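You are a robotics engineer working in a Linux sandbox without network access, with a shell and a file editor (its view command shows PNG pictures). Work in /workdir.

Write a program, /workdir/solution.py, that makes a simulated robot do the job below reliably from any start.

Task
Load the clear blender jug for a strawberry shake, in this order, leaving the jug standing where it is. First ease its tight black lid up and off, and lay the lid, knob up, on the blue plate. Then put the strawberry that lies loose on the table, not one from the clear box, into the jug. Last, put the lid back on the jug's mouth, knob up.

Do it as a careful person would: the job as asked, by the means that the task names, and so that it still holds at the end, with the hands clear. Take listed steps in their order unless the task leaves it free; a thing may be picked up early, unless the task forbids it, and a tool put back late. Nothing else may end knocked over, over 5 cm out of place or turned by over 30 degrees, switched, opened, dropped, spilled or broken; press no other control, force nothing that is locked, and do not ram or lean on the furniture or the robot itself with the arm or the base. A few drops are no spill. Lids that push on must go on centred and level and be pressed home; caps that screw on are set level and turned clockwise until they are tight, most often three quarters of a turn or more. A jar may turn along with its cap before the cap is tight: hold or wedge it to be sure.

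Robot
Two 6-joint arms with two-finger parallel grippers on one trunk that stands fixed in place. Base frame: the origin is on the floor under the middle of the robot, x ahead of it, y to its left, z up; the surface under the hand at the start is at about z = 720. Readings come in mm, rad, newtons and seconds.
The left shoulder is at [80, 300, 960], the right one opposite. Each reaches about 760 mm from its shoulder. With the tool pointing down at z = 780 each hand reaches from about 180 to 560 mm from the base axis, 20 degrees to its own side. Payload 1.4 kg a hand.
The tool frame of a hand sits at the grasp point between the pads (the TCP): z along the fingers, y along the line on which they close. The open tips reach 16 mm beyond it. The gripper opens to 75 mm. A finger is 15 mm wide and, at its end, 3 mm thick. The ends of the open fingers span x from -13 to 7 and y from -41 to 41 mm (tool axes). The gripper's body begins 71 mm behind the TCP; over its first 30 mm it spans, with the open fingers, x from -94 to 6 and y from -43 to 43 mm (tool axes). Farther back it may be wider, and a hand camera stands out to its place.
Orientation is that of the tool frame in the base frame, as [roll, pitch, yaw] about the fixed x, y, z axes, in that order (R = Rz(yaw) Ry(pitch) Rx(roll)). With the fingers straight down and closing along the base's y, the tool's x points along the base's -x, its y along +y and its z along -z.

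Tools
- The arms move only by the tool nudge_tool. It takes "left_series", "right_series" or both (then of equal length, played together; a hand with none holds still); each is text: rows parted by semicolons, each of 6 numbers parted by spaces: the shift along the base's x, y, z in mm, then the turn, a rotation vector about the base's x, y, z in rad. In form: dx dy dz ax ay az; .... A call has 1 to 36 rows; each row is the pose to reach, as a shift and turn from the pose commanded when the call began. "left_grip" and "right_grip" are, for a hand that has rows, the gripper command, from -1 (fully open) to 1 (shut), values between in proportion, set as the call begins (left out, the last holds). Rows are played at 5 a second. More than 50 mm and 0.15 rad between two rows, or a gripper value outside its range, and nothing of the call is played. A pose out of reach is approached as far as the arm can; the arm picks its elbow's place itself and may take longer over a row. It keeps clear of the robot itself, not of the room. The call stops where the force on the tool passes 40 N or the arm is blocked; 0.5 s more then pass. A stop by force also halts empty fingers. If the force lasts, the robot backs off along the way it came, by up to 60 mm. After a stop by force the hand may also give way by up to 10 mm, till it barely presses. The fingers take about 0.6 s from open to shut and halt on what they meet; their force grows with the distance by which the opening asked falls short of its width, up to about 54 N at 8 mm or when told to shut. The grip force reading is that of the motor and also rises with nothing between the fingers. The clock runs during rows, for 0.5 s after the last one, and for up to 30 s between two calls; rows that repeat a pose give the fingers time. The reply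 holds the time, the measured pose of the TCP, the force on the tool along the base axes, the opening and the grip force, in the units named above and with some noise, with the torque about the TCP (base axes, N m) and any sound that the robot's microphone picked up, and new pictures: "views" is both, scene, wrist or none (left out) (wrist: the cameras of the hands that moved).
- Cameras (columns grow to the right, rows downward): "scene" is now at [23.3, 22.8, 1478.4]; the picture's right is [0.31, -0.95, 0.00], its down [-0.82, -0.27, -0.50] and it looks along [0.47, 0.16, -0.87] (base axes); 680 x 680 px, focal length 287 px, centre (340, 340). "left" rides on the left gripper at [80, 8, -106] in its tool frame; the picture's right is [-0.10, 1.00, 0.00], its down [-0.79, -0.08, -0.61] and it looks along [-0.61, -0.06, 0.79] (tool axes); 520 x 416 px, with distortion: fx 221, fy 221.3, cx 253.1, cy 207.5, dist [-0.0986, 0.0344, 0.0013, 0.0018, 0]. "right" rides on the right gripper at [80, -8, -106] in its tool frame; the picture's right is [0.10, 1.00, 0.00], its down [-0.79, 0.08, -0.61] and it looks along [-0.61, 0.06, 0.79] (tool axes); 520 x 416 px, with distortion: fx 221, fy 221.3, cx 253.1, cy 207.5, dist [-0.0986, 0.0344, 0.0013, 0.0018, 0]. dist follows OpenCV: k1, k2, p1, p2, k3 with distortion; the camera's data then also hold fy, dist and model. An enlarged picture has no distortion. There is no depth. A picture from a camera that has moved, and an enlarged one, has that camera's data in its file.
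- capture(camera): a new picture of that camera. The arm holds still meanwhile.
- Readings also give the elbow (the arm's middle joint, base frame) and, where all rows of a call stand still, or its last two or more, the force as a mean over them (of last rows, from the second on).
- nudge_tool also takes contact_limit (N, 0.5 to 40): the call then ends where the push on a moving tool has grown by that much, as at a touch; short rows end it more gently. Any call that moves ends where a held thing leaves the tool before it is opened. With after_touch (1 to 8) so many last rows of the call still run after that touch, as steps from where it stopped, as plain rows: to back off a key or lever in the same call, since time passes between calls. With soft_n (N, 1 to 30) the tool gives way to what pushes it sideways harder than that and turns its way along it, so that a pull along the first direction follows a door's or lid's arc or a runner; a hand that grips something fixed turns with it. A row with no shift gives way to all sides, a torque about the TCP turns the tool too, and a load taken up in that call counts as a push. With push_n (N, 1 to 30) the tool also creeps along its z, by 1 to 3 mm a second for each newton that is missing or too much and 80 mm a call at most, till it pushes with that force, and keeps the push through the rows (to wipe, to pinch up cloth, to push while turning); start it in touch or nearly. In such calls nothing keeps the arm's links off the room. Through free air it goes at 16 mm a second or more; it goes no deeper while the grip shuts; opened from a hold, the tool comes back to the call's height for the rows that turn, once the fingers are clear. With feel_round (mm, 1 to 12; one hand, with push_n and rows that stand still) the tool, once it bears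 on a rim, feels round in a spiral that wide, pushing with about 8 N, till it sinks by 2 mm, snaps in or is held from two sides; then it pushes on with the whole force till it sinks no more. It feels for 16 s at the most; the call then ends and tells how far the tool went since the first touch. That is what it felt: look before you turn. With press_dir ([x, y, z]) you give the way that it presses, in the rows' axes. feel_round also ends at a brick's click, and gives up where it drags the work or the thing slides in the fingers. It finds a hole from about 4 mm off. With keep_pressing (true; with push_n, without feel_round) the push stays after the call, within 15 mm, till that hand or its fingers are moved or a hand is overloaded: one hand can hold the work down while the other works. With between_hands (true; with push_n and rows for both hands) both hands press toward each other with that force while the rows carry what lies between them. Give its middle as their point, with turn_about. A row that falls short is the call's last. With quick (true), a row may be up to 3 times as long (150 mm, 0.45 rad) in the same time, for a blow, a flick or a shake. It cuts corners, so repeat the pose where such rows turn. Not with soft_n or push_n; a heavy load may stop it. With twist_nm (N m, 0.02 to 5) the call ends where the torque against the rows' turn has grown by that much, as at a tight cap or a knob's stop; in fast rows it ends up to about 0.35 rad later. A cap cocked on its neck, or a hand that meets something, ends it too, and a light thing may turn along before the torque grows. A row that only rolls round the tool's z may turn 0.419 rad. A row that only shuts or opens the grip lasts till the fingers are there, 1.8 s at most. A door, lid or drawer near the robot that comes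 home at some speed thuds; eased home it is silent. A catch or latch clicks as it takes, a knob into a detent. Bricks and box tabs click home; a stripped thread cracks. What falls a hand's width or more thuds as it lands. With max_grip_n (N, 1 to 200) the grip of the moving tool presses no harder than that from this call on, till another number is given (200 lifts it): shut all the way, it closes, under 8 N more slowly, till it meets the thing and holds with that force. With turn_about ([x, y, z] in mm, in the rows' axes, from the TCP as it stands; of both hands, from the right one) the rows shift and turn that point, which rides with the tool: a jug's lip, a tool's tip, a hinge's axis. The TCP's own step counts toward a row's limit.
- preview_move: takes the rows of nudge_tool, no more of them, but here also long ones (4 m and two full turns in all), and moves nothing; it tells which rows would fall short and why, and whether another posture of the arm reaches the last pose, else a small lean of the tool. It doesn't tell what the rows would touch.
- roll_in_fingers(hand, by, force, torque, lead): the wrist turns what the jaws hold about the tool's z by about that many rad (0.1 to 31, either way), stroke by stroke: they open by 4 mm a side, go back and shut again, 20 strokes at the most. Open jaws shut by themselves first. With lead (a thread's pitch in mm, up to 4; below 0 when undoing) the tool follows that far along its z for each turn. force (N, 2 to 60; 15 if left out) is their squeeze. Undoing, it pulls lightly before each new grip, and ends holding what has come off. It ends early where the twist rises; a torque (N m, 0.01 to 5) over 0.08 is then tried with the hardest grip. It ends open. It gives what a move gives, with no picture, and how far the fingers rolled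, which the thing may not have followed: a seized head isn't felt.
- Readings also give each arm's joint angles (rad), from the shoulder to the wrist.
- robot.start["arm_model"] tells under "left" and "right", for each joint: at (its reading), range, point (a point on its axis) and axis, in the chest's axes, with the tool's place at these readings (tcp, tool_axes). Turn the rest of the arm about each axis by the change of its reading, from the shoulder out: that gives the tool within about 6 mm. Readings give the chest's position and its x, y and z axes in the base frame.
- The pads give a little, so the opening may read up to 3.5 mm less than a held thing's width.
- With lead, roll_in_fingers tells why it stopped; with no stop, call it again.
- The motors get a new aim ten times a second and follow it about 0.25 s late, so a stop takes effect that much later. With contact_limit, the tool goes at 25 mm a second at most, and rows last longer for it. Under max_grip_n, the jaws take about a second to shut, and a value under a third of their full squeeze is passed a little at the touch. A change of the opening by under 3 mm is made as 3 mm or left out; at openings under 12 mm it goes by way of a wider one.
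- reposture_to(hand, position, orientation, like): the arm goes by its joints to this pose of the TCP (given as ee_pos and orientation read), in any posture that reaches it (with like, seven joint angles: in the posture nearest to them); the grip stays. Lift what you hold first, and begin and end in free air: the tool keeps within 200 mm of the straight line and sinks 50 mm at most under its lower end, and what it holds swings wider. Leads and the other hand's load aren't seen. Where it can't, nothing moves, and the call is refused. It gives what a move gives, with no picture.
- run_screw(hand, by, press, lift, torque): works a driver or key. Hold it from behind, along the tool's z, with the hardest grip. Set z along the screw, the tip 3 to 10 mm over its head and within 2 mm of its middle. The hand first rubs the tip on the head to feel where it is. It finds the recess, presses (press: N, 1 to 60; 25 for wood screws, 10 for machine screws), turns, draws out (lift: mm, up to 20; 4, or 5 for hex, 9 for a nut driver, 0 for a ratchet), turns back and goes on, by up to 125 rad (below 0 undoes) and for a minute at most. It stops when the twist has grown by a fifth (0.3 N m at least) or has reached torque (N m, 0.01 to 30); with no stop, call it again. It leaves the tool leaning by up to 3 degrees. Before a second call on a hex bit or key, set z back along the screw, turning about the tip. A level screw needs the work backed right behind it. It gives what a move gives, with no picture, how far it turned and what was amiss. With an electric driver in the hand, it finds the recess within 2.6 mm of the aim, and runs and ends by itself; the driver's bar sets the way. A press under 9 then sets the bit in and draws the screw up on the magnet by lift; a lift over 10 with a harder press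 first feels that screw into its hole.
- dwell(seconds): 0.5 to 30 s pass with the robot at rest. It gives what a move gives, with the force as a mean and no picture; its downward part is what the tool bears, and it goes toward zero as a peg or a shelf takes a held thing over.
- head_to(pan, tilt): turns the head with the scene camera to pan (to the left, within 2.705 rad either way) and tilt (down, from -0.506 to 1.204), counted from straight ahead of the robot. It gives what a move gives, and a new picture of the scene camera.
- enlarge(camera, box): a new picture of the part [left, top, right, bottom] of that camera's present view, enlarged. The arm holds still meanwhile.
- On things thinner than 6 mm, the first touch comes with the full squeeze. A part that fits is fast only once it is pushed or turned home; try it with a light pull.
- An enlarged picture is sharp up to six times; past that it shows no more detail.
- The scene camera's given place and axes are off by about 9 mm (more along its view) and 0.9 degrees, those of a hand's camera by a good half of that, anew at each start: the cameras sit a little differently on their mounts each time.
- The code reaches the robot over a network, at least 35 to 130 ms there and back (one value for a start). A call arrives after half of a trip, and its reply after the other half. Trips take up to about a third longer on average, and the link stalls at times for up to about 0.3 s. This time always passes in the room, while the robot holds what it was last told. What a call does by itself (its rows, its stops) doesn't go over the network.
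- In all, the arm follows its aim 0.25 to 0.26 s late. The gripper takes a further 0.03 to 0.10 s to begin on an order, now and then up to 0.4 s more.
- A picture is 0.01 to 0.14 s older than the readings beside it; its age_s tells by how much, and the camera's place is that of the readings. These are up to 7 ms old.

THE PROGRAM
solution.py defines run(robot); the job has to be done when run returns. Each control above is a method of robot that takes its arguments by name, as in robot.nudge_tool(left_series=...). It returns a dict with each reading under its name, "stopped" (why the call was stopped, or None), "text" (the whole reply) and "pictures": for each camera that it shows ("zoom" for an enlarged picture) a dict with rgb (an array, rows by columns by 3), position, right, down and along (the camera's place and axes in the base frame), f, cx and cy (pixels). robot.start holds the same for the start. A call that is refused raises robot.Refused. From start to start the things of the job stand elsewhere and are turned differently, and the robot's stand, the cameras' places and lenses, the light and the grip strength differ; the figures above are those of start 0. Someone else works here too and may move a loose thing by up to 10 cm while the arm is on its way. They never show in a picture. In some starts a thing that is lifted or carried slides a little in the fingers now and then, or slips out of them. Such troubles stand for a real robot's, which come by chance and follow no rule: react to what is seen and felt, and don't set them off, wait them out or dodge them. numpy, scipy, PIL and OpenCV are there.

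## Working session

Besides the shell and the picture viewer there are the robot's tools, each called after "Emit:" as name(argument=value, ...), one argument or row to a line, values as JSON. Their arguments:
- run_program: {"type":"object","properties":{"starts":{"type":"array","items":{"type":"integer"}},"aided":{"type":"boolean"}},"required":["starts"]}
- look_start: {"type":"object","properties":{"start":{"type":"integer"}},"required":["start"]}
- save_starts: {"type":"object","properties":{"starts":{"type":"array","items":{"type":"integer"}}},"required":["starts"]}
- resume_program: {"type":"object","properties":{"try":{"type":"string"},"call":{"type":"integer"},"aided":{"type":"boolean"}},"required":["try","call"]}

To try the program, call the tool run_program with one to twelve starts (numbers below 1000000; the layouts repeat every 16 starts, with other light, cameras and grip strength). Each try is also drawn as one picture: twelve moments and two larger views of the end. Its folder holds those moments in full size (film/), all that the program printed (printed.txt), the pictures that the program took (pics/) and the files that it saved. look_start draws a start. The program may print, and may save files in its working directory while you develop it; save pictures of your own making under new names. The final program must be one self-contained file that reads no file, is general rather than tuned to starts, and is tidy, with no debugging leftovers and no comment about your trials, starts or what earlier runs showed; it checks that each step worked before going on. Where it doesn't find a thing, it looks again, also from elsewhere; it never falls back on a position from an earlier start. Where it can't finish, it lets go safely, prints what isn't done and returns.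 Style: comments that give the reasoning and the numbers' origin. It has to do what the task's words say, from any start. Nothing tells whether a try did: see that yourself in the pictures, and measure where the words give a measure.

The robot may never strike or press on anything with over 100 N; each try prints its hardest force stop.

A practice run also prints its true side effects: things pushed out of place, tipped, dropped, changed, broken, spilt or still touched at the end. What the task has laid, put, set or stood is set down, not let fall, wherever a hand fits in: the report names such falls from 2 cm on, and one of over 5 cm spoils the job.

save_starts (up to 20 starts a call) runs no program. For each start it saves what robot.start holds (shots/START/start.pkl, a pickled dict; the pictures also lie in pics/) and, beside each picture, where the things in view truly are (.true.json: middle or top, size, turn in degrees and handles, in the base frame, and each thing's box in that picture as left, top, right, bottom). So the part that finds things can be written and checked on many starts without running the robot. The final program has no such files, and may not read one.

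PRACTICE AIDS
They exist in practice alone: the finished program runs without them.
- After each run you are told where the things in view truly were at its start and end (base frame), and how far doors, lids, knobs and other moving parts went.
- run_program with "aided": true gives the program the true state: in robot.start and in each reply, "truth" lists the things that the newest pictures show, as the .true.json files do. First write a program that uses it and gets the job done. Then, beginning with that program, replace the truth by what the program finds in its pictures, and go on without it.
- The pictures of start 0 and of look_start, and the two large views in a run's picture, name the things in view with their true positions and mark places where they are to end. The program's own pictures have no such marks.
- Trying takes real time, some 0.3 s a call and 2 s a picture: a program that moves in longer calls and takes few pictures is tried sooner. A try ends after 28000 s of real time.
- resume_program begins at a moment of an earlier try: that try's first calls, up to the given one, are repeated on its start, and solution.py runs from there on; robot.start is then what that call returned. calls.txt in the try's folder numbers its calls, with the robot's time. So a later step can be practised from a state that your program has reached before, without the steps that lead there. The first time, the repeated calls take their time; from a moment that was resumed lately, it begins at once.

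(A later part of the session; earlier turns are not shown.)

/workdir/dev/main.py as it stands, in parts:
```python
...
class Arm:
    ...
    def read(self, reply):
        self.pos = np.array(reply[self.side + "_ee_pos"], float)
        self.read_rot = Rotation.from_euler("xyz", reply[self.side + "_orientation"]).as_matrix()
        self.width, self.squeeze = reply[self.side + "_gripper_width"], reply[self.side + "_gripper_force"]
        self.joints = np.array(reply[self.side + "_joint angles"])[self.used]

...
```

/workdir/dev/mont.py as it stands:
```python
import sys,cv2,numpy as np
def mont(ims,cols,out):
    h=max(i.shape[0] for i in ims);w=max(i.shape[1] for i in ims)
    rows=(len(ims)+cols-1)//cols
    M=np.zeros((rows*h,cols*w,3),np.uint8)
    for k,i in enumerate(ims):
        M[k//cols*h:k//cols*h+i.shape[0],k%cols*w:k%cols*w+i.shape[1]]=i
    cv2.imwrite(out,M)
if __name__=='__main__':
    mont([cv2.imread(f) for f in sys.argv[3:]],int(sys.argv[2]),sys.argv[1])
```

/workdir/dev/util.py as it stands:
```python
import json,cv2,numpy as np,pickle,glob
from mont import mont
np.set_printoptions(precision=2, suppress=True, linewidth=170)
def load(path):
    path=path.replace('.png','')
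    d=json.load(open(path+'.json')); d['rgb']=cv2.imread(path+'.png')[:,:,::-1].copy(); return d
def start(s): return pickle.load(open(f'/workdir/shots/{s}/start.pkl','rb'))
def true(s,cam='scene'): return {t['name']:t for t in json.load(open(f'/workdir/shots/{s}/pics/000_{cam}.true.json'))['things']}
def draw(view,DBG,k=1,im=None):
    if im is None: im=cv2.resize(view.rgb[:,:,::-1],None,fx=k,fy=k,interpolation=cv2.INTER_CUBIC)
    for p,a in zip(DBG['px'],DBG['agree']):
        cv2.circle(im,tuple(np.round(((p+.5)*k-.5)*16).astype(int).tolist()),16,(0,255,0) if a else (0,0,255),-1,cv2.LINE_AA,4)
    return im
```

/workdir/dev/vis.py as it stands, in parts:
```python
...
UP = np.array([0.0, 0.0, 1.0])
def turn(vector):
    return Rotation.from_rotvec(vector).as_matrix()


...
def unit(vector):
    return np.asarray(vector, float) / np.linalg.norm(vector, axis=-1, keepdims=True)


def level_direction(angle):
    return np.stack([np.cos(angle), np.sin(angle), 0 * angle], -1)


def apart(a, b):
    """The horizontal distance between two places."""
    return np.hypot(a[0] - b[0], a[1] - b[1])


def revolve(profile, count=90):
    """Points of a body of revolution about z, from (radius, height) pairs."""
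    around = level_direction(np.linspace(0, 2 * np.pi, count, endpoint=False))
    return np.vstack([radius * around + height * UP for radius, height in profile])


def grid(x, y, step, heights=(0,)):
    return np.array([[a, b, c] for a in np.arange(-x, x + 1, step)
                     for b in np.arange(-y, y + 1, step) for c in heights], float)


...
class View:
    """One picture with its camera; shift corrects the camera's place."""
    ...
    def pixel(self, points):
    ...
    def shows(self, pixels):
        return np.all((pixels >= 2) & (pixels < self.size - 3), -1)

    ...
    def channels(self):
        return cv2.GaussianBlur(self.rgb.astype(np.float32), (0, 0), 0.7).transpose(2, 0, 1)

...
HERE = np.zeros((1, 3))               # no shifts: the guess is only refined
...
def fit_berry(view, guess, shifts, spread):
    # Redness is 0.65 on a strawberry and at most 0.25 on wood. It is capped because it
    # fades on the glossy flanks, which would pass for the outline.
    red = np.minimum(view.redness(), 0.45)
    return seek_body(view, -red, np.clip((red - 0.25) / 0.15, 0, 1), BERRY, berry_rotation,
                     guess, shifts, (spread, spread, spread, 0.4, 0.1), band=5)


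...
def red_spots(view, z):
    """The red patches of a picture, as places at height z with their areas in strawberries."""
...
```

View /workdir/dev/m.png

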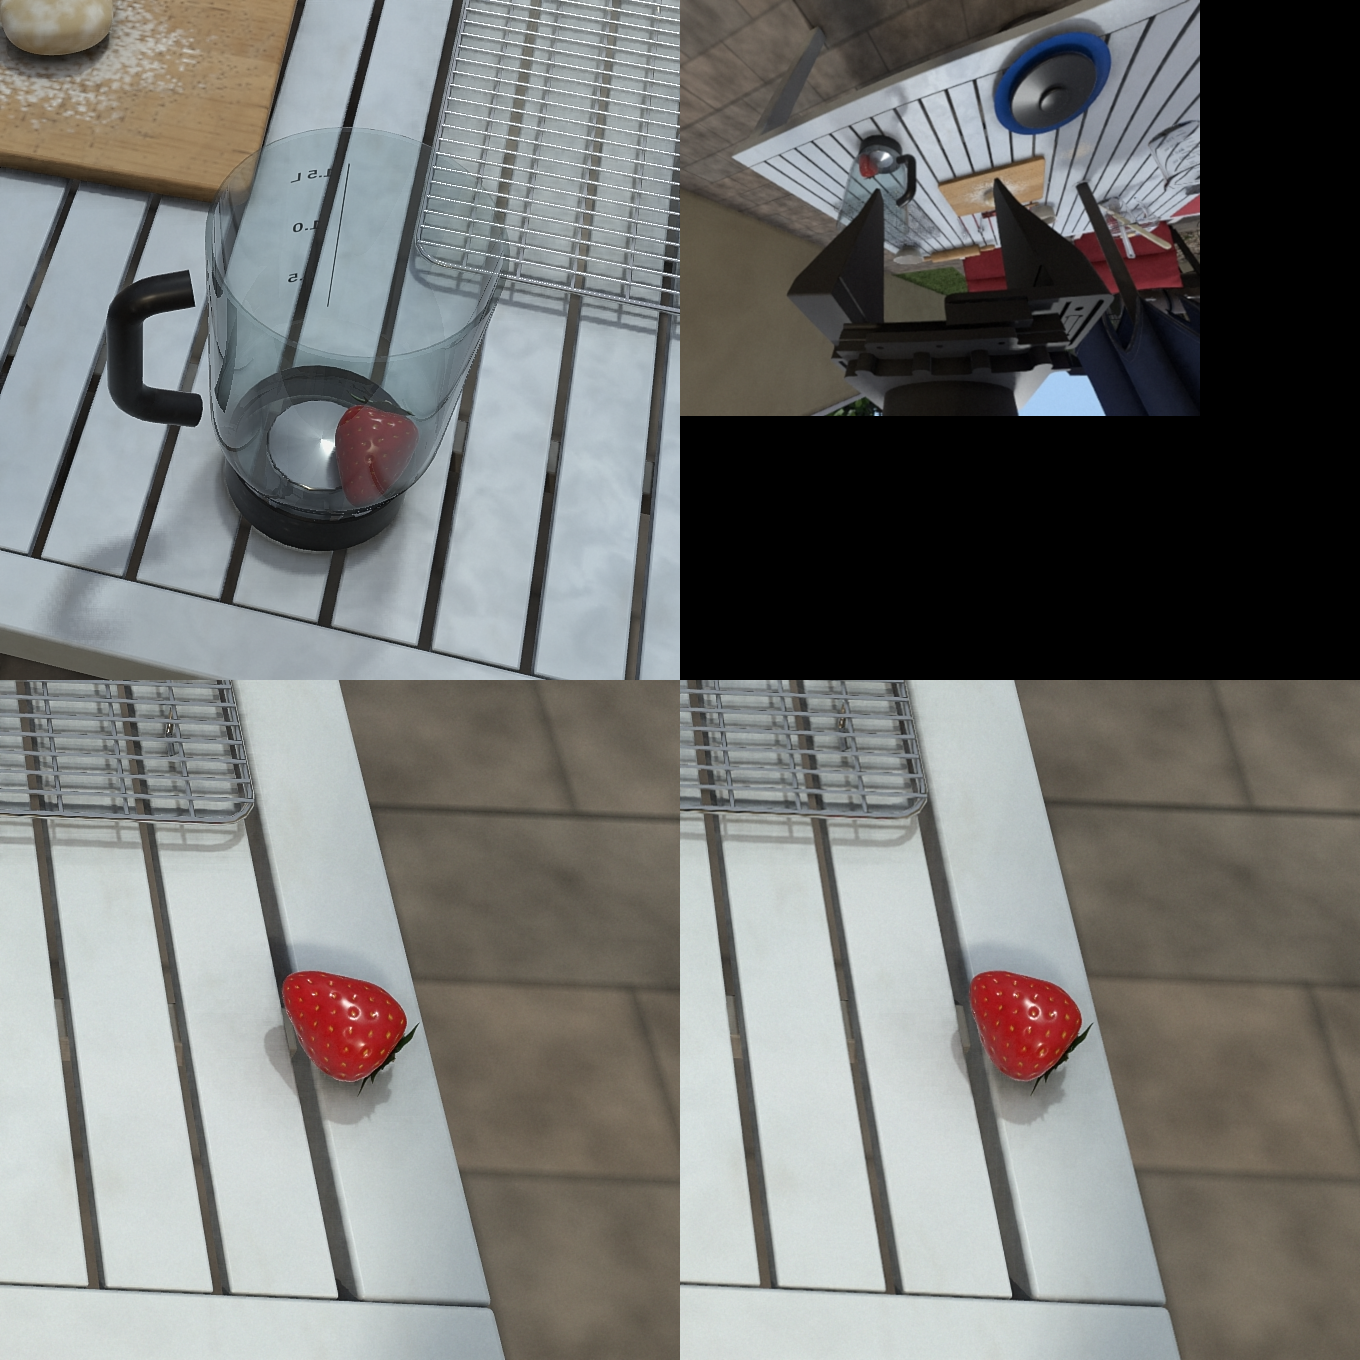

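View /workdir/dev/m1.png

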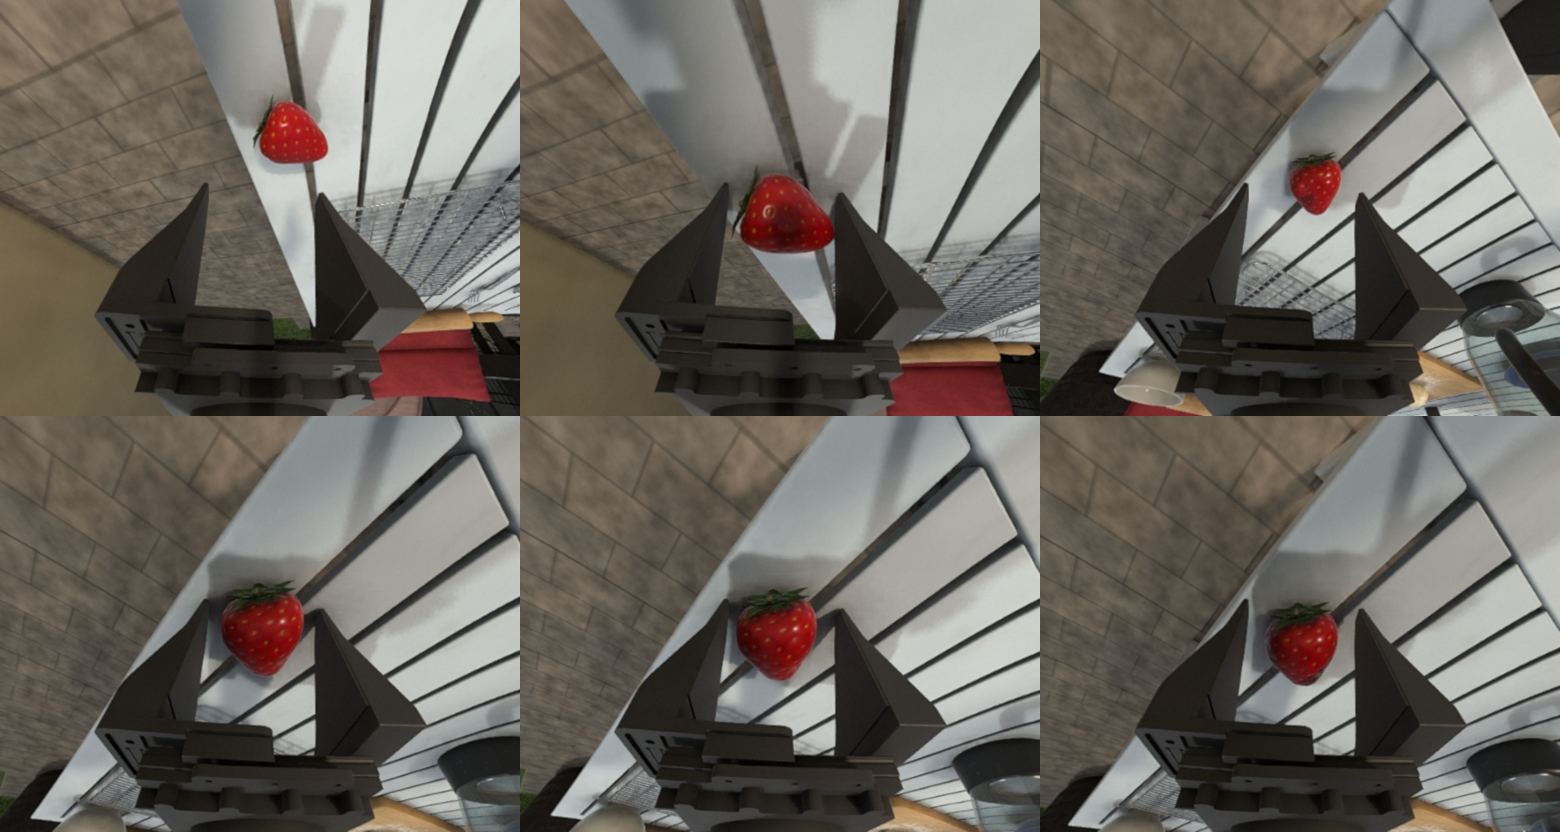

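```bash
cd /workdir/dev && cat > t5.py <<'E'
from util import *
import re,sys
exec(open('vis.py').read())
DBG={}
def LOG_OUTLINE(p,a): DBG['px']=p; DBG['agree']=a
def pics(run):
    """(pic dict, truth) for each picture with the strawberry on the table"""
    L=pickle.load(open(run+'/log.pkl','rb')); fs=sorted(glob.glob(run+'/pics/*.png'))[3:]
    P=[(n,k,r) for n,k,r in L[1:] if n in('capture','enlarge')]
    assert len(P)==len(fs),(len(P),len(fs))
    for f,(n,k,r) in zip(fs,P):
        t=[x for x in r.get('truth') or [] if x['name']=='strawberry']
        if t and t[0]['centre'][2]<745: yield f,t[0]
if __name__=='__main__':
  ims=[]
  for run in sys.argv[1:]:
    for f,t in pics('../runs/'+run):
        v=View(load(f)); c=np.array(t['centre'],float)
        if 'zoom' in f and v.f[0]<1600: continue
        if 'scene' in f or 'left' in f: continue
        p=v.pixel(c)
        if not v.shows(p) or ('right' in f and np.linalg.norm(c-v.eye)>230) or ('zoom' in f and np.linalg.norm(p-340)>100): continue
        y=np.radians(t['yaw'])
        b,m=fit_berry(v,np.r_[c+8*level_direction(y),y,0],grid(20,20,5,range(-20,21,5)),10)
        b,m=fit_berry(v,b,HERE,10)
        print(run,f[-13:],t['size'],t['yaw'],(b[:3]-c)@turn(y*UP),np.degrees(b[3:]-[y,0]),'%.2f'%m)
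        r=40*v.f[0]/np.linalg.norm(c-v.eye); k=130/r
        im=draw(v,DBG,k); q=(DBG['px'].mean(0)*k).astype(int)
        ims.append(im[max(0,q[1]-130):q[1]+130,max(0,q[0]-130):q[0]+130])
  mont(ims,6,'m.png')
E
python3 t5.py 019_start30 019_start23 019_start26
```

```text
019_start30 /076_zoom.png [55.0, 46.0, 43.0] -127.0 [  7.81 -18.67   6.31] [-14.08  -1.68] 0.50
019_start30 080_right.png [55.0, 46.0, 43.0] -127.0 [  2.43 -13.25  14.79] [-5.07  0.1 ] 0.67
019_start30 082_right.png [55.0, 46.0, 43.0] -127.0 [  2.82 -19.2   14.07] [-17.    -2.09] 0.69
019_start30 084_right.png [55.0, 46.0, 43.0] -127.0 [  3.89 -11.52  13.35] [-8.29 -3.48] 0.74
019_start30 086_right.png [55.0, 46.0, 43.0] -127.0 [ 1.93 -2.43  0.97] [ 9.61 21.8 ] 0.83
019_start30 /108_zoom.png [55.0, 46.0, 43.0] -130.0 [  9.37 -19.62   7.35] [-10.51   0.77] 0.64
019_start30 112_right.png [55.0, 46.0, 43.0] -130.0 [ -0.65 -11.22  -1.84] [-3.39 -4.56] 0.74
019_start30 114_right.png [55.0, 46.0, 43.0] -130.0 [  1.19 -11.08   0.19] [-5.96 -5.78] 0.70
019_start30 116_right.png [55.0, 46.0, 43.0] -130.0 [-3.37 -8.31 -3.1 ] [-8.28 -2.51] 0.69
019_start30 118_right.png [55.0, 46.0, 43.0] -130.0 [ 6.61 -7.19  7.56] [-8.37  2.04] 0.69
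019_start30 121_right.png [55.0, 46.0, 43.0] -130.0 [10.48 -7.34  6.68] [-8.46  3.95] 0.62
019_start30 123_right.png [55.0, 46.0, 43.0] -130.0 [-13.78  -2.46 -13.11] [-4.81 -0.09] 0.57
019_start30 125_right.png [55.0, 46.0, 43.0] -130.0 [-14.29  -3.53 -13.13] [-5.35 -1.06] 0.60
019_start23 081_right.png [55.0, 46.0, 43.0] -34.0 [10.62 10.67  4.38] [-2.04  1.31] 0.95
019_start23 083_right.png [55.0, 46.0, 43.0] -34.0 [8.72 8.59 1.9 ] [-1.61  0.44] 0.95
019_start23 085_right.png [55.0, 46.0, 43.0] -34.0 [ 8.61  6.73 -0.9 ] [-1.06  1.82] 1.00
019_start23 088_right.png [55.0, 46.0, 43.0] -34.0 [ 8.38  5.1  -1.4 ] [-1.98  6.97] 0.93
019_start23 090_right.png [55.0, 46.0, 43.0] -34.0 [ 7.51  4.66 -0.97] [-1.68  7.49] 0.90
019_start26 081_right.png [55.0, 46.0, 43.0] 37.0 [ 4.6  -2.8   9.71] [-2.53  2.75] 0.86
019_start26 083_right.png [55.0, 46.0, 43.0] 37.0 [ 4.24 -1.56  9.23] [-2.67  4.57] 0.88
019_start26 085_right.png [55.0, 46.0, 43.0] 37.0 [6.7  0.28 8.31] [-4.2   0.52] 0.76
019_start26 087_right.png [55.0, 46.0, 43.0] 37.0 [7.17 1.75 6.93] [-5.52  6.39] 0.75
```

View /workdir/dev/m.png

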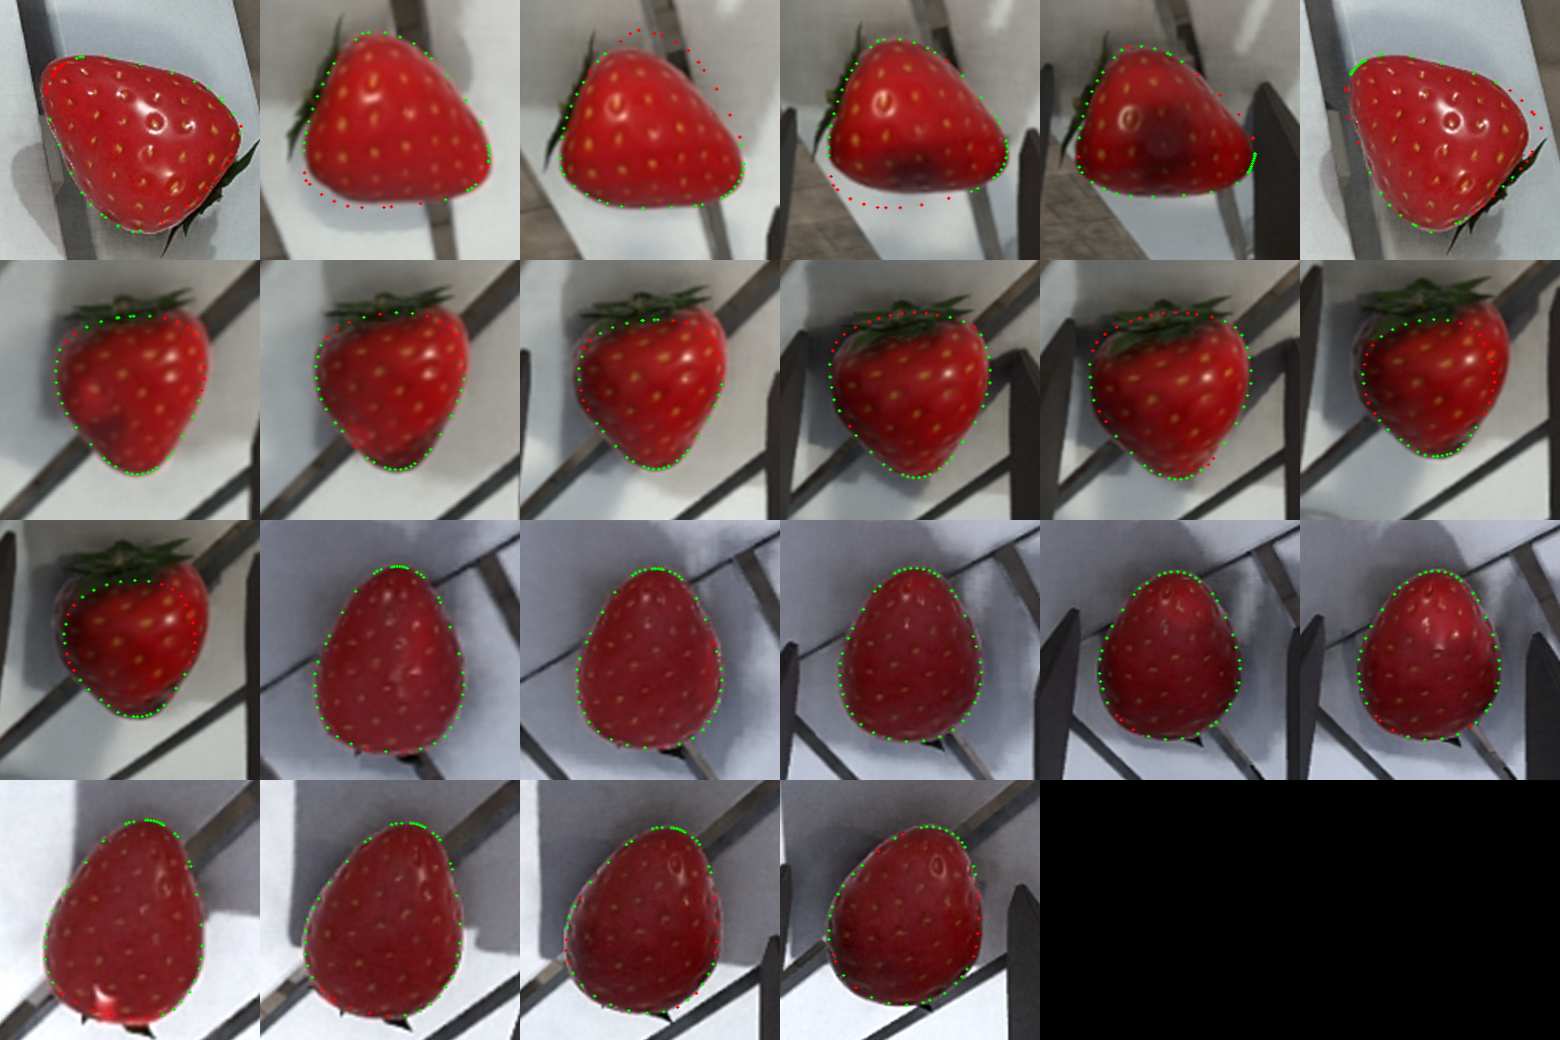

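```bash
cd /workdir/dev && python3 - <<'E'
import glob,re,numpy as np
np.set_printoptions(precision=0,suppress=True,linewidth=200)
A=lambda s:[np.array(x.split(),float) for x in re.findall(r'\[(.*?)\]',s)]
for d in sorted(glob.glob('../runs/01[2-9]_start*')):
    try: L=open(d+'/log.txt').read().split('\n')
    except: continue
    off=[A(l)[0] for l in L if l.startswith('gauge right')]
    if not off: continue
    for i,l in enumerate(L):
        if l.startswith('find berry'):
            hb=A(l); t=[x for x in L[i-3:i] if 'strawberry [' in x][-1]; ty=int(re.search(r'strawberry \[.*?\] t\S+ y(\S+)',t).group(1))
            if not L[i+1].startswith('plan'): continue
            S=[]
            for x in L[i+1:]:
                if x.startswith('see berry'): S.append((A(x)[0]-hb[1]-off[-1],x.split()[-1]))
                if x.startswith('release') or x.startswith('SETBACK'): break
            print(d[8:],'yaw',ty,'err %d'%((hb[2][0]-ty+180)%360-180),'m',l.split()[-1],'z %.0f'%(hb[1][2]-742),' '.join('%s%s'%(str(a).replace('.','').replace('  ',' '),m[1:]) for a,m in S[:5]))
            break
E
```

```text
012_start1 yaw 8 err -1 m 0.90 z -1 
012_start3 yaw 26 err 2 m 0.88 z 1 [-3 -2 -2].98 [-2 -4 -3].90 [-1 -4 -3].68
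012_start5 yaw 147 err 0 m 0.64 z -2 [-7 13 1].98 [-6 13 -4].98 [-8 12 -4].76
012_start6 yaw 38 err 3 m 0.68 z 2 [ 2 -9 -1].95 [ 2 -9 -3].95 [ 2 -8 -5].88
016_start16 yaw -140 err -13 m 0.48 z 2 [-1 -7 2].98 [ 0 -7 -1].93 [ 0 -7 -3].79 [-0 -5 -3].74
016_start17 yaw 8 err -1 m 0.80 z 2 [-1 5 -0].78 [-1 7 -1].69 [ 5 7 -2].58 [-2 7 -1].31
016_start18 yaw 99 err 0 m 0.57 z -1 [ 5 -6 0].95 [ 4 -7 -3].97 [ 3 -8 -4].97 [ 1 -7 -6].88
016_start19 yaw 26 err 5 m 0.70 z 3 [-2 -9 2].81 [ -3 -10  1].00 [ -2 -10 -1].93 [ 1 -8 -3].78
016_start20 yaw 131 err 120 m 0.68 z 2 [3 7 9].61 [2 4 4].57 [2 1 0].57 [3 0 3].57
016_start21 yaw 147 err -3 m 0.57 z 0 [-6 10 2].89 [-6 9 -1].00 [ -1  5 -10].81 [ 4  2 -13].55 [ 4  2 -14].52
016_start22 yaw 38 err 2 m 0.57 z -0 [ 2 -3 4].93 [ 1 -4 2].00 [ 1 -3 -1].85 [-0 -2 -2].88
016_start23 yaw -34 err -3 m 0.78 z 1 [ 4 3 -8].95 [ 3 0 -9].00 [ 4 -2 -12].00 [ 3 -5 -13].93 [ 3 -5 -12].93
016_start24 yaw 27 err 3 m 0.64 z -0 [-7 5 8].90 [-9 4 8].00 [-9 3 7].90 [-7 3 5].81
016_start25 yaw -171 err -1 m 0.75 z 1 [-11 -2  9].93 [-10 -4  5].93 [-6 -3 1].79 [-11 -4  5].83
016_start26 yaw 37 err 2 m 0.66 z -1 [-5 -5 3].83 [-4 -4 2].88 [-4 -4 2].00 [-4 -3 2].88
016_start27 yaw -154 err 1 m 0.68 z -3 [-7 4 7].83 [-11  2 11].81 [-11  1 10].85 [-10  2  8].82 [-10  2  8].84
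019_start16 yaw -140 err -11 m 0.50 z 1 [-1 -6 3].00 [ 1 -5 -1].95 [-2 -5 0].81 [ 0 -3 -2].69
019_start17 yaw 8 err -1 m 0.82 z 2 [-0 7 -1].82 [ 4 7 -3].67 [ 6 7 -2].61 [-1 10 1].28
019_start18 yaw 99 err 1 m 0.61 z -1 [ 6 -7 -1].95 [ 5 -8 -2].00 [ 3 -8 -5].00 [ 0 -6 -7].90 [-0 -5 -6].93
019_start23 yaw -34 err -3 m 0.75 z 1 [ 4 3 -6].98 [ 3 0 -8].98 [ 4 -3 -12].00 [ 4 -6 -12].95 [ 4 -6 -12].95
019_start24 yaw 27 err 5 m 0.64 z 3 [-6 3 5].98 [-7 2 4].00 [-7 1 3].90 [-1 2 -1].72 [ 3 3 -3].68
019_start26 yaw 37 err 2 m 0.66 z -1 [-5 -6 4].83 [-4 -5 2].88 [-4 -4 2].95 [-2 -3 1].78
019_start28 yaw 92 err 1 m 0.52 z 0 [ 4 -8 4].93 [ 3 -10  2].00 [ 3 -8 -2].97 [ 3 -10 -1].95
019_start29 yaw -26 err -4 m 0.72 z 0 [-3 5 0].90 [-2 6 -1].98 [-2 4 -4].98 [-1 3 -6].93
019_start30 yaw -127 err 103 m 0.42 z -3 [ 0 21 7].60 [-0 18 6].60 [-3 21 14].58 [ 3 19 8].59
019_start31 yaw 169 err 0 m 0.60 z 0 [-10  4 14].81 [-10  4 12].83 [-8 5 9].85 [-8 6 8].76
```

```bash
cd /workdir && python3 - <<'E'
import pickle
L=pickle.load(open('runs/019_start30/log.pkl','rb'))
for i,(n,k,r) in enumerate(L):
    if n=='nudge_tool' and 'right_series' in k and (80<i<87 or 114<i<132): print(i,r['t'],r['right_ee_pos'],k.get('right_grip'),r['right_gripper_width'],r['right_gripper_force'],r['stopped'], [l for l in r['text'].split('\n') if l.startswith('heard')])
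E
echo "def run(robot): pass" > solution.py
```

```text
81 85.1 [503.3, -352.7, 734.5] -0.3866666666666667 52.1 1.6 None []
82 86.1 [503.5, -352.7, 734.7] -0.46666666666666656 55.0 0.1 None []
83 87.7 [503.9, -352.7, 734.8] -0.32571428571428584 49.4 0.0 stopped in row 2 (right hand): the held thing left the tool; the commanded pose is now the measured one []
84 89.3 [503.9, -352.5, 734.8] -0.8666666666666667 70.3 0.1 None []
86 91.5 [499.8, -351.8, 806.3] None 70.3 0.0 None []
115 118.2 [487.0, -367.4, 747.2] -0.30666666666666664 48.9 0.0 None []
116 119.2 [487.0, -367.2, 747.2] -0.22666666666666657 46.0 0.0 None []
117 120.2 [487.0, -367.5, 747.3] -0.14666666666666672 43.0 0.7 None []
118 121.4 [487.1, -367.2, 747.3] -0.06666666666666665 40.3 6.3 None []
119 123.3 [486.7, -367.4, 774.6] None 40.1 5.6 stopped in row 4 (right hand): the held thing left the tool; the commanded pose is now the measured one []
120 124.3 [486.6, -367.4, 774.7] -0.06666666666666665 40.1 5.2 None []
122 126.3 [483.0, -366.5, 817.9] None 40.1 5.4 None []
123 128.5 [498.0, -376.3, 975.2] None 40.1 5.5 None []
124 134.1 [483.2, -29.2, 974.6] None 40.1 5.2 None []
125 135.7 [487.3, -25.3, 943.7] None 40.1 5.8 None []
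126 137.5 [487.3, -24.4, 902.7] None 40.1 5.0 None []
127 138.9 [486.5, -25.7, 889.5] None 40.1 5.3 None []
128 140.4 [486.2, -25.4, 888.8] -0.44266666666666676 54.2 0.0 None ['heard: thud']
129 141.8 [486.2, -26.3, 956.8] None 54.2 0.0 None []
130 144.8 [262.1, -400.0, 1017.6] -1.0 75.0 0.0 None []
```

Emit:
resume_program(
  try="019_start30",
  call=127,
)

```text
start 30: the program ran to its end; ended at 139 s after 0 calls; force stops 0; side effects: strawberry broken; strawberry is still touched; picture: runs/020_start30/film.png
truly, at the start (base frame, mm): blender lid middle [482.0, -12.0, 932.0], turned -93.0 degrees; side plate middle [481.0, 291.0, 730.0], turned 121.0 degrees; strawberry middle [503.0, -352.0, 742.0], turned -127.0 degrees; blender jug middle [481.0, -37.0, 823.0], turned -93.0 degrees; dough ball middle [755.0, 182.0, 753.0]; pastry board middle [750.0, 180.0, 728.0], turned -88.0 degrees
truly, at the end (base frame, mm): blender lid middle [482.0, 291.0, 746.0], turned -58.0 degrees; side plate middle [481.0, 291.0, 730.0], turned 121.0 degrees; strawberry middle [498.0, 1.0, 903.0], turned -124.0 degrees; blender jug middle [481.0, -37.0, 823.0], turned -93.0 degrees; dough ball middle [755.0, 182.0, 753.0]; pastry board middle [750.0, 180.0, 728.0], turned -88.0 degrees; cooling rack middle [820.0, -210.0, 729.0], turned 0.0 degrees
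```

Emit:
resume_program(
  try="019_start30",
  call=117,
)

```text
start 30: the program ran to its end; ended at 120 s after 0 calls; force stops 0; side effects: strawberry broken; strawberry is still touched; picture: runs/021_start30/film.png
truly, at the start (base frame, mm): blender lid middle [482.0, -12.0, 932.0], turned -93.0 degrees; side plate middle [481.0, 291.0, 730.0], turned 121.0 degrees; strawberry middle [503.0, -352.0, 742.0], turned -127.0 degrees; blender jug middle [481.0, -37.0, 823.0], turned -93.0 degrees; dough ball middle [755.0, 182.0, 753.0]; pastry board middle [750.0, 180.0, 728.0], turned -88.0 degrees
truly, at the end (base frame, mm): blender lid middle [482.0, 291.0, 746.0], turned -58.0 degrees; side plate middle [481.0, 291.0, 730.0], turned 121.0 degrees; strawberry middle [502.0, -355.0, 742.0], turned -130.0 degrees; blender jug middle [481.0, -37.0, 823.0], turned -93.0 degrees; cooling rack middle [820.0, -210.0, 729.0], turned 0.0 degrees
```

Emit:
resume_program(
  try="019_start30",
  call=82,
)

```text
start 30: the program ran to its end; ended at 86 s after 0 calls; force stops 0; side effects: none; picture: runs/022_start30/film.png
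truly, at the start (base frame, mm): blender lid middle [482.0, -12.0, 932.0], turned -93.0 degrees; side plate middle [481.0, 291.0, 730.0], turned 121.0 degrees; strawberry middle [503.0, -352.0, 742.0], turned -127.0 degrees; blender jug middle [481.0, -37.0, 823.0], turned -93.0 degrees; dough ball middle [755.0, 182.0, 753.0]; pastry board middle [750.0, 180.0, 728.0], turned -88.0 degrees
truly, at the end (base frame, mm): blender lid middle [482.0, 291.0, 746.0], turned -58.0 degrees; side plate middle [481.0, 291.0, 730.0], turned 121.0 degrees; strawberry middle [502.0, -355.0, 742.0], turned -130.0 degrees; blender jug middle [481.0, -37.0, 823.0], turned -93.0 degrees; cooling rack middle [820.0, -210.0, 729.0], turned 0.0 degrees
```

Emit:
resume_program(
  try="019_start30",
  call=88,
)

```text
start 30: the program ran to its end; ended at 96 s after 0 calls; force stops 0; side effects: strawberry broken; picture: runs/023_start30/film.png
truly, at the start (base frame, mm): blender lid middle [482.0, -12.0, 932.0], turned -93.0 degrees; side plate middle [481.0, 291.0, 730.0], turned 121.0 degrees; strawberry middle [503.0, -352.0, 742.0], turned -127.0 degrees; blender jug middle [481.0, -37.0, 823.0], turned -93.0 degrees; dough ball middle [755.0, 182.0, 753.0]; pastry board middle [750.0, 180.0, 728.0], turned -88.0 degrees
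truly, at the end (base frame, mm): blender lid middle [482.0, 291.0, 746.0], turned -58.0 degrees; side plate middle [481.0, 291.0, 730.0], turned 121.0 degrees; strawberry middle [502.0, -355.0, 742.0], turned -130.0 degrees; blender jug middle [481.0, -37.0, 823.0], turned -93.0 degrees
```

```bash
cd /workdir && cat > solution.py <<'E'
Z="0 0 0 0 0 0"
def run(robot):
    def g(op,n=2,**k):
        r=robot.nudge_tool(right_series=";".join([Z]*n),right_grip=max(-1,min(1,1-2*op/75)),**k)
        print(op,k,'t',r['t'],'w',r['right_gripper_width'],'F',r['right_gripper_force'],r['right_wrist_force'],(r['stopped'] or '')[30:60])
        return r['right_gripper_force']
    for op in (52,51.5,51,50.5,50,49.5,49,48,47):
        g(op); g(op+3.2)
    g(70)
E
cd dev; python3 t.py
```

```text
0 tilt 45 36 1 0 right lean 0 skew 0 0.1s rel [20. 30.] 1.6s
1 tilt 45 39 1 0 right lean 35 skew 1 1.1s rel [10. 45.] 1.6s
2 tilt 60 57 0 0 right lean 0 skew 0 0.1s rel [-10.  65.] 2.2s
3 tilt 45 36 1 1 right lean 12 skew 0 0.1s rel [20. 30.] 1.3s
4 tilt 45 36 1 1 right lean 12 skew 0 0.1s rel [25. 30.] 1.1s
5 tilt 54 42 0 0 right lean 0 skew 0 0.1s rel [ 5. 55.] 1.8s
6 tilt 45 36 1 0 right lean 0 skew 0 0.1s rel [25. 15.] 0.9s
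7 tilt 45 36 1 0 right lean 0 skew 0 0.1s rel [15. 40.] 1.4s
8 tilt 45 36 1 0 right lean 12 skew 0 0.1s rel [20. 30.] 1.3s
9 tilt 54 36 1 0 right lean 0 skew 0 0.1s rel [25. 25.] 1.0s
10 tilt 54 36 1 0 right lean 0 skew 0 0.1s rel [20. 35.] 1.3s
11 tilt 51 36 1 0 right lean 22 skew 0 0.2s rel [15. 35.] 1.4s
12 tilt 45 36 1 0 right lean 0 skew 0 0.1s rel [20. 30.] 1.1s
13 tilt 45 45 0 0 right lean 12 skew 0 0.1s rel [ 5. 55.] 1.6s
14 tilt 45 36 1 0 right lean 0 skew 0 0.1s rel [20. 35.] 1.1s
15 tilt 45 36 1 0 right lean 12 skew 0 0.1s rel [15. 40.] 1.3s
```

Emit:
resume_program(
  try="019_start30",
  call=82,
)

```text
start 30: the program ran to its end; ended at 106 s after 19 calls; force stops 0; side effects: strawberry broken; picture: runs/024_start30/film.png
truly, at the start (base frame, mm): blender lid middle [482.0, -12.0, 932.0], turned -93.0 degrees; side plate middle [481.0, 291.0, 730.0], turned 121.0 degrees; strawberry middle [503.0, -352.0, 742.0], turned -127.0 degrees; blender jug middle [481.0, -37.0, 823.0], turned -93.0 degrees; dough ball middle [755.0, 182.0, 753.0]; pastry board middle [750.0, 180.0, 728.0], turned -88.0 degrees
truly, at the end (base frame, mm): blender lid middle [482.0, 291.0, 746.0], turned -58.0 degrees; side plate middle [481.0, 291.0, 730.0], turned 121.0 degrees; strawberry middle [505.0, -352.0, 735.0], turned -138.0 degrees; blender jug middle [481.0, -37.0, 823.0], turned -93.0 degrees; cooling rack middle [820.0, -210.0, 729.0], turned 0.0 degrees
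52 {} t 87.6 w 52.5 F 0.1 [-2.5, 0.3, 1.7] 
55.2 {} t 88.6 w 55.4 F 0.0 [-3.4, -0.4, 1.9] 
51.5 {} t 89.6 w 51.4 F 0.1 [-4.0, 0.7, 2.3] 
54.7 {} t 90.5 w 54.4 F 0.1 [-2.5, 0.6, 1.5] 
51 {} t 91.5 w 51.4 F 0.3 [-0.9, 0.7, 1.0] 
54.2 {} t 92.5 w 54.4 F 0.0 [-1.2, 0.8, 2.3] 
50.5 {} t 93.5 w 50.4 F 0.5 [0.0, 0.6, 2.1] 
53.7 {} t 94.5 w 53.3 F 0.2 [-1.1, -0.5, 1.5] 
50 {} t 95.5 w 48.3 F 4.6 [1.9, -0.9, 1.9] 
53.2 {} t 96.7 w 53.3 F 0.1 [1.5, 0.4, 2.1] 
49.5 {} t 97.7 w 49.4 F 0.3 [-3.3, 0.8, 2.4] 
52.7 {} t 98.6 w 52.5 F 0.0 [1.8, -0.9, 2.4] 
49 {} t 99.6 w 49.4 F 0.5 [2.6, -0.3, 1.9] 
52.2 {} t 100.6 w 52.5 F 0.1 [-1.4, 1.1, 3.8] 
48 {} t 101.6 w 46.8 F 4.5 [-1.7, -0.1, 2.5]  the held thing left the tool;
51.2 {} t 102.8 w 50.8 F 0.1 [-1.0, 0.1, -0.2] 
47 {} t 103.8 w 47.2 F 2.6 [-0.5, 0.4, -0.3] 
50.2 {} t 104.8 w 50.4 F 0.1 [0.8, 0.6, 0.9] 
70 {} t 106.0 w 70.3 F 0.0 [0.2, 0.6, 0.7]
```

```bash
cd /workdir && python3 - <<'E'
import pickle,glob
for d in sorted(glob.glob('runs/019_*')):
    L=pickle.load(open(d+'/log.pkl','rb')); out=[]
    for i,(n,k,r) in enumerate(L):
        if n=='nudge_tool' and 'right_series' in k:
            g=k.get('right_grip'); a=None if g is None else (1-g)*37.5
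            if (a and a<50) or (a is None and r['right_gripper_force']>0.5): out.append(('%.1f>'%a if a else '')+'%.1f/%.1f'%(r['right_gripper_width'],r['right_gripper_force'])+('!' if r['stopped'] else ''))
    print(d[9:],' '.join(out))
E
```

```text
start16 49.0>49.1/0.1 46.0>46.0/0.9 43.0>42.7/4.3! 42.7/4.1 42.7/4.6 42.7/3.8 42.7/4.3 42.7/4.8 42.7/4.0 42.7/4.0 42.7/4.6
start17 49.0>49.1/0.1 46.0>46.0/0.1 43.0>43.3/2.1 46.0>46.4/0.1 41.1>41.3/7.9! 41.3/7.9 41.3/7.8 41.3/8.3 41.3/7.9 41.3/7.7 41.3/7.7 41.3/8.0 41.3/8.5
start18 49.0>49.0/0.0 46.0>46.1/0.1 43.0>43.4/1.7 46.0>46.2/0.0 40.8>41.4/6.1 41.4/5.5 41.4/5.8 41.4/5.9 41.4/5.8 41.4/5.7 41.4/5.2 41.4/6.1
start23 49.0>49.1/0.0 46.0>46.0/0.1 43.0>43.6/3.5 46.0>46.6/0.1 42.1>42.7/5.9 42.7/6.0 42.7/5.7 42.7/6.0 42.7/5.8 42.7/5.6 42.7/5.4 42.7/5.7
start24 49.0>49.0/0.1 46.0>46.1/0.3 43.0>43.2/1.4 46.0>46.3/0.1 40.6>41.2/5.1 41.2/4.7 41.2/5.3 41.2/5.0 41.2/5.0 41.2/5.2 41.2/4.8 41.2/5.1
start26 49.0>49.0/0.0 46.0>46.1/0.1 43.0>43.4/2.7 46.0>46.6/0.2 41.5>42.5/5.5 42.5/5.1 42.5/5.9 42.5/5.5 42.5/5.0 42.5/5.0 42.5/4.1 42.5/4.8
start28 49.0>49.0/0.0 46.0>46.0/0.1 43.0>43.4/2.1 46.0>46.4/0.2 41.1>41.6/7.8 41.6/7.2 41.5/7.3 41.5/7.3 41.5/7.3 41.5/6.9 41.5/6.9 41.5/7.6
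start29 49.0>49.0/0.0 46.0>46.1/0.1 43.0>41.8/5.5! 42.0/5.6 42.0/5.5 42.0/5.7 42.0/6.1 42.0/5.9 42.0/5.8 42.0/5.2
start30 49.7>49.4/0.0! 49.0>48.9/0.0 46.0>46.0/0.0 43.0>43.0/0.7 40.0>40.3/6.3 40.1/5.6! 40.0>40.1/5.2 40.1/5.4 40.1/5.5 40.1/5.2 40.1/5.8 40.1/5.0 40.1/5.3
start31 49.0>49.0/0.1 46.0>45.9/0.1 43.0>43.4/2.7 46.0>46.5/0.1 41.5>42.6/5.4 42.6/5.5 42.6/5.9 42.6/6.2 42.6/5.5 42.6/4.9 42.6/5.6 42.6/5.5 42.6/5.7
```

```bash
cd /workdir/dev && cat > t6.py <<'E'
# collect berry views
from t5 import *
out=[]
for run in sorted(glob.glob('../runs/01[0-9]_start*')):
    try: P=list(pics(run))
    except Exception as e: continue
    n=0
    for f,t in P:
        if 'scene' in f or 'left' in f or t.get('tilt',0)>3: continue
        v=View(load(f)); c=np.array(t['centre'],float); p=v.pixel(c)
        if not v.shows(p): continue
        if 'zoom' in f and (np.linalg.norm(p-340)>110 or 60*v.f[0]/((c-v.eye)@v.axes[2])<95): continue
        if 'right' in f and np.linalg.norm(c-v.eye)>240: continue
        if 'zoom' in f and v.f[0]<1500: continue
        out.append((f,c,np.radians(t['yaw'])))
        n+=1
        if n>=7: break
pickle.dump(out,open('berryviews.pkl','wb'))
print(len(out),sum('zoom' in o[0] for o in out))
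ims=[]
for f,c,y in out:
    if 'zoom' in f:
        v=View(load(f)); p=red_spots(v,742); p=min(p,key=lambda s:apart(s[0],c))[0]; q=v.pixel(p).astype(int)
        im=v.rgb[q[1]-95:q[1]+95,q[0]-95:q[0]+95,::-1].copy(); cv2.putText(im,'%s %d'%(f.split('/')[2][9:],np.degrees(y)),(2,12),0,0.45,(255,0,0)); ims.append(im)
mont(ims,8,'m.png')
E
python3 t6.py
```

```text
165 36
```

View /workdir/dev/m.png

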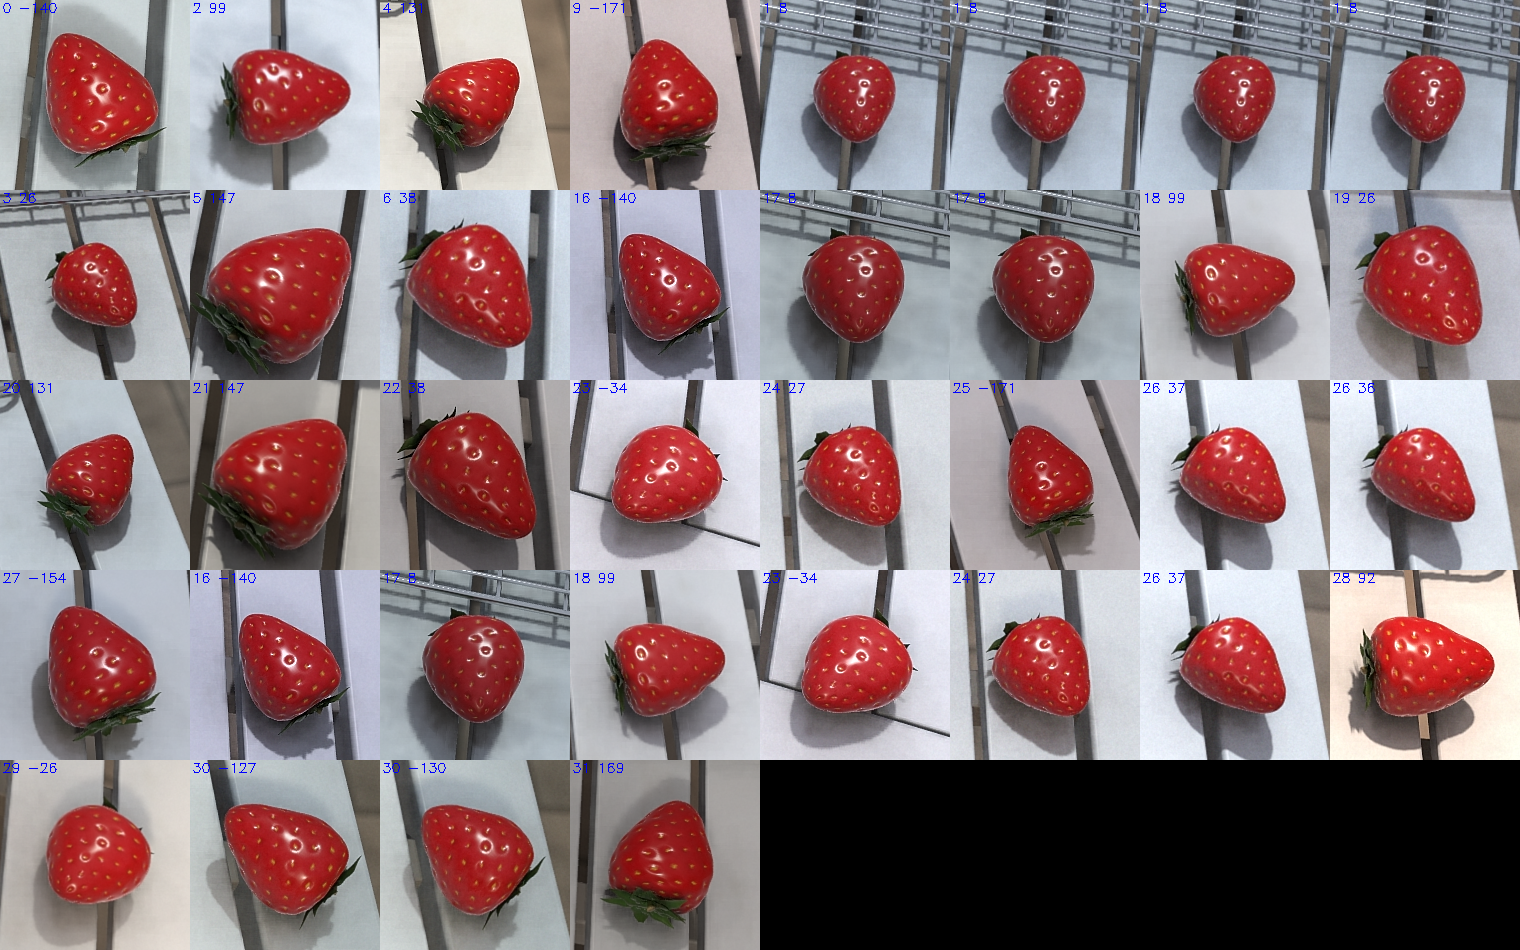

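```bash
cd /workdir/dev && cat > t7.py <<'E'
from t5 import *
from scipy.optimize import least_squares
V=pickle.load(open('berryviews.pkl','rb'))
def red2(v):
    r,g,b=v.channels(); return (r-np.maximum(g,b)-np.maximum(g-b,0))/(r+20)
def green(v):
    r,g,b=v.channels(); return (g-np.maximum(r,b))/(g+20)
D=[];seen=set()
for f,c,y in V:
    v=View(load(f)); head='zoom' in f
    key=(f.split('/')[2].split('start')[1],head,0 if head else int(np.linalg.norm(c-v.eye)/40))
    if key in seen: continue
    if not head and np.linalg.norm(c-v.eye)<150: continue
    seen.add(key)
    k=1 if head else 3
    R=cv2.resize(red2(v),None,fx=k,fy=k,interpolation=cv2.INTER_CUBIC); G=cv2.resize(green(v),None,fx=k,fy=k,interpolation=cv2.INTER_CUBIC)
    cs,_=cv2.findContours((R>0.22).astype(np.uint8),cv2.RETR_EXTERNAL,cv2.CHAIN_APPROX_NONE)
    p=v.pixel(c)*k; cs=[q[:,0] for q in cs if len(q)>100]
    q=min(cs,key=lambda q:np.linalg.norm(q.mean(0)-p))
    leaf=cv2.dilate((G>0.08).astype(np.uint8),np.ones((13,13)))
    mid=q.mean(0); q=q[leaf[q[:,1],q[:,0]]==0]; q=q[np.linspace(0,len(q)-1,50).astype(int)].astype(float)
    q+=0.5*unit(q-mid); q=(q+.5)/k-.5; mid=(mid+.5)/k-.5
    d=np.linalg.norm(c-v.eye); ray=v.ray(mid); 
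    D.append((v,v.ray(q),ray,d,y,head,f))
print(len(D))
X=np.array([-36,-34,-28,-21,-13,-7,-3,1,5,9,12.]); R0=np.array([3,7,12,15.6,19.3,21.4,22.3,22.3,21.8,20.3,14])
def shape(p,n=36):
    M=np.eye(3)+np.array([[p[17],p[11],p[12]],[p[13],p[14],0],[p[15],p[16],-p[14]]]).T*1.0
    return revolve(list(zip(R0+p[:11],X)),n)[:,[2,0,1]]@M,M
def res(P,d,t):
    v,rays,ray,dist,y,head,f=d
    pts=P@turn((y+t[3])*UP).T+7*level_direction(y)+ray*dist+t[:3]
    a=unit(np.cross(ray,UP)); b=np.cross(ray,a)
    pr=lambda w:np.c_[w@a,w@b]/(w@ray)[:,None]*dist
    m,q=pr(pts),pr(rays)
    ang=np.linspace(0,2*np.pi,90,endpoint=False); N=np.c_[np.cos(ang),np.sin(ang)]
    return np.r_[(q@N.T-(m@N.T).max(0)).max(1),(t[:3]@ray)/(4 if head else 8),t[3]/(0.02 if head else 0.05)]
def solve(free):
    p=np.zeros(18); T=np.zeros((len(D),4))
    for it in range(6):
        P,_=shape(p)
        for i,d in enumerate(D): T[i]=least_squares(lambda t:res(P,d,t),T[i],loss='soft_l1',f_scale=0.5,x_scale=[1,1,1,.03],max_nfev=15).x
        # joint GN step with Schur-free dense solve
        r0=[res(P,d,t) for d,t in zip(D,T)]; H=np.diag(np.r_[np.ones(11)*3,np.ones(7)*100.]); g=-H@p
        Ps=[shape(p+e*(0.05 if j<11 else .003))[0] for j,e in enumerate(np.eye(18))]
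        for d,t,r in zip(D,T,r0):
            w=1/(1+(r/0.6)**2)**.5
            Jp=np.stack([(res(Q,d,t)-r)/(0.05 if j<11 else .003)*free[j] for j,Q in enumerate(Ps)],1)
            Jt=np.stack([(res(P,d,t+e)-r)/e.max() for e in np.diag([.05,.05,.05,.002])],1)
            A=Jt*w[:,None]; B=Jp*w[:,None]; B=B-A@np.linalg.lstsq(A,B,rcond=None)[0]
            H+=B.T@B; g-=B.T@(r*w)
        print(it,'rms',np.sqrt(np.mean(np.concatenate([r[:-2] for r in r0])**2)),np.median(np.abs(np.concatenate(r0))))
        p=p+np.linalg.solve(H,g)
    print(np.round(R0+p[:11],1)); np.set_printoptions(precision=3); print(shape(p)[1]); P=shape(p)[0]; print(P.min(0),P.max(0))
    print('hand depth',np.round([t[:3]@d[2] for d,t in zip(D,T) if not d[5]]))
solve(np.ones(18))
E
time python3 t7.py
```

```text
73
0 rms 1.0849714844424985 0.4342890991598587
1 rms 0.9756948917383533 0.3121998153807066
2 rms 0.9440244175703938 0.27947987527685036
3 rms 0.9280924761581745 0.2736920169228281
4 rms 0.9161992497396416 0.2708554800326848
5 rms 0.9066275154537125 0.27167373035125486
[ 3.   6.5 11.5 15.4 19.5 21.4 22.  22.  21.3 19.8 13.6]
[[ 1.061 -0.022 -0.18 ]
 [-0.019  1.037 -0.028]
 [ 0.194  0.     0.963]]
[-38.79  -22.87  -21.407] [15.374 22.904 21.823]
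hand depth [  1.  -9.  -0.   4.  35.  34.   2.   2.  15.  15.  -6.  -5.   7.   8.   8.   8.   5.   6.  10.  12. -12. -12.  -9.  -0.   4.  -6.  -5.  -3.   4.   4.   5.  -1.   5.
   7.  -7.  -5.  -3.  -6.  -6.   8.  14.   2.   3.   3.  -7.  -6.   5. -12.  -6.]
real	0m8.913s
user	0m8.728s
sys	0m0.339s
```

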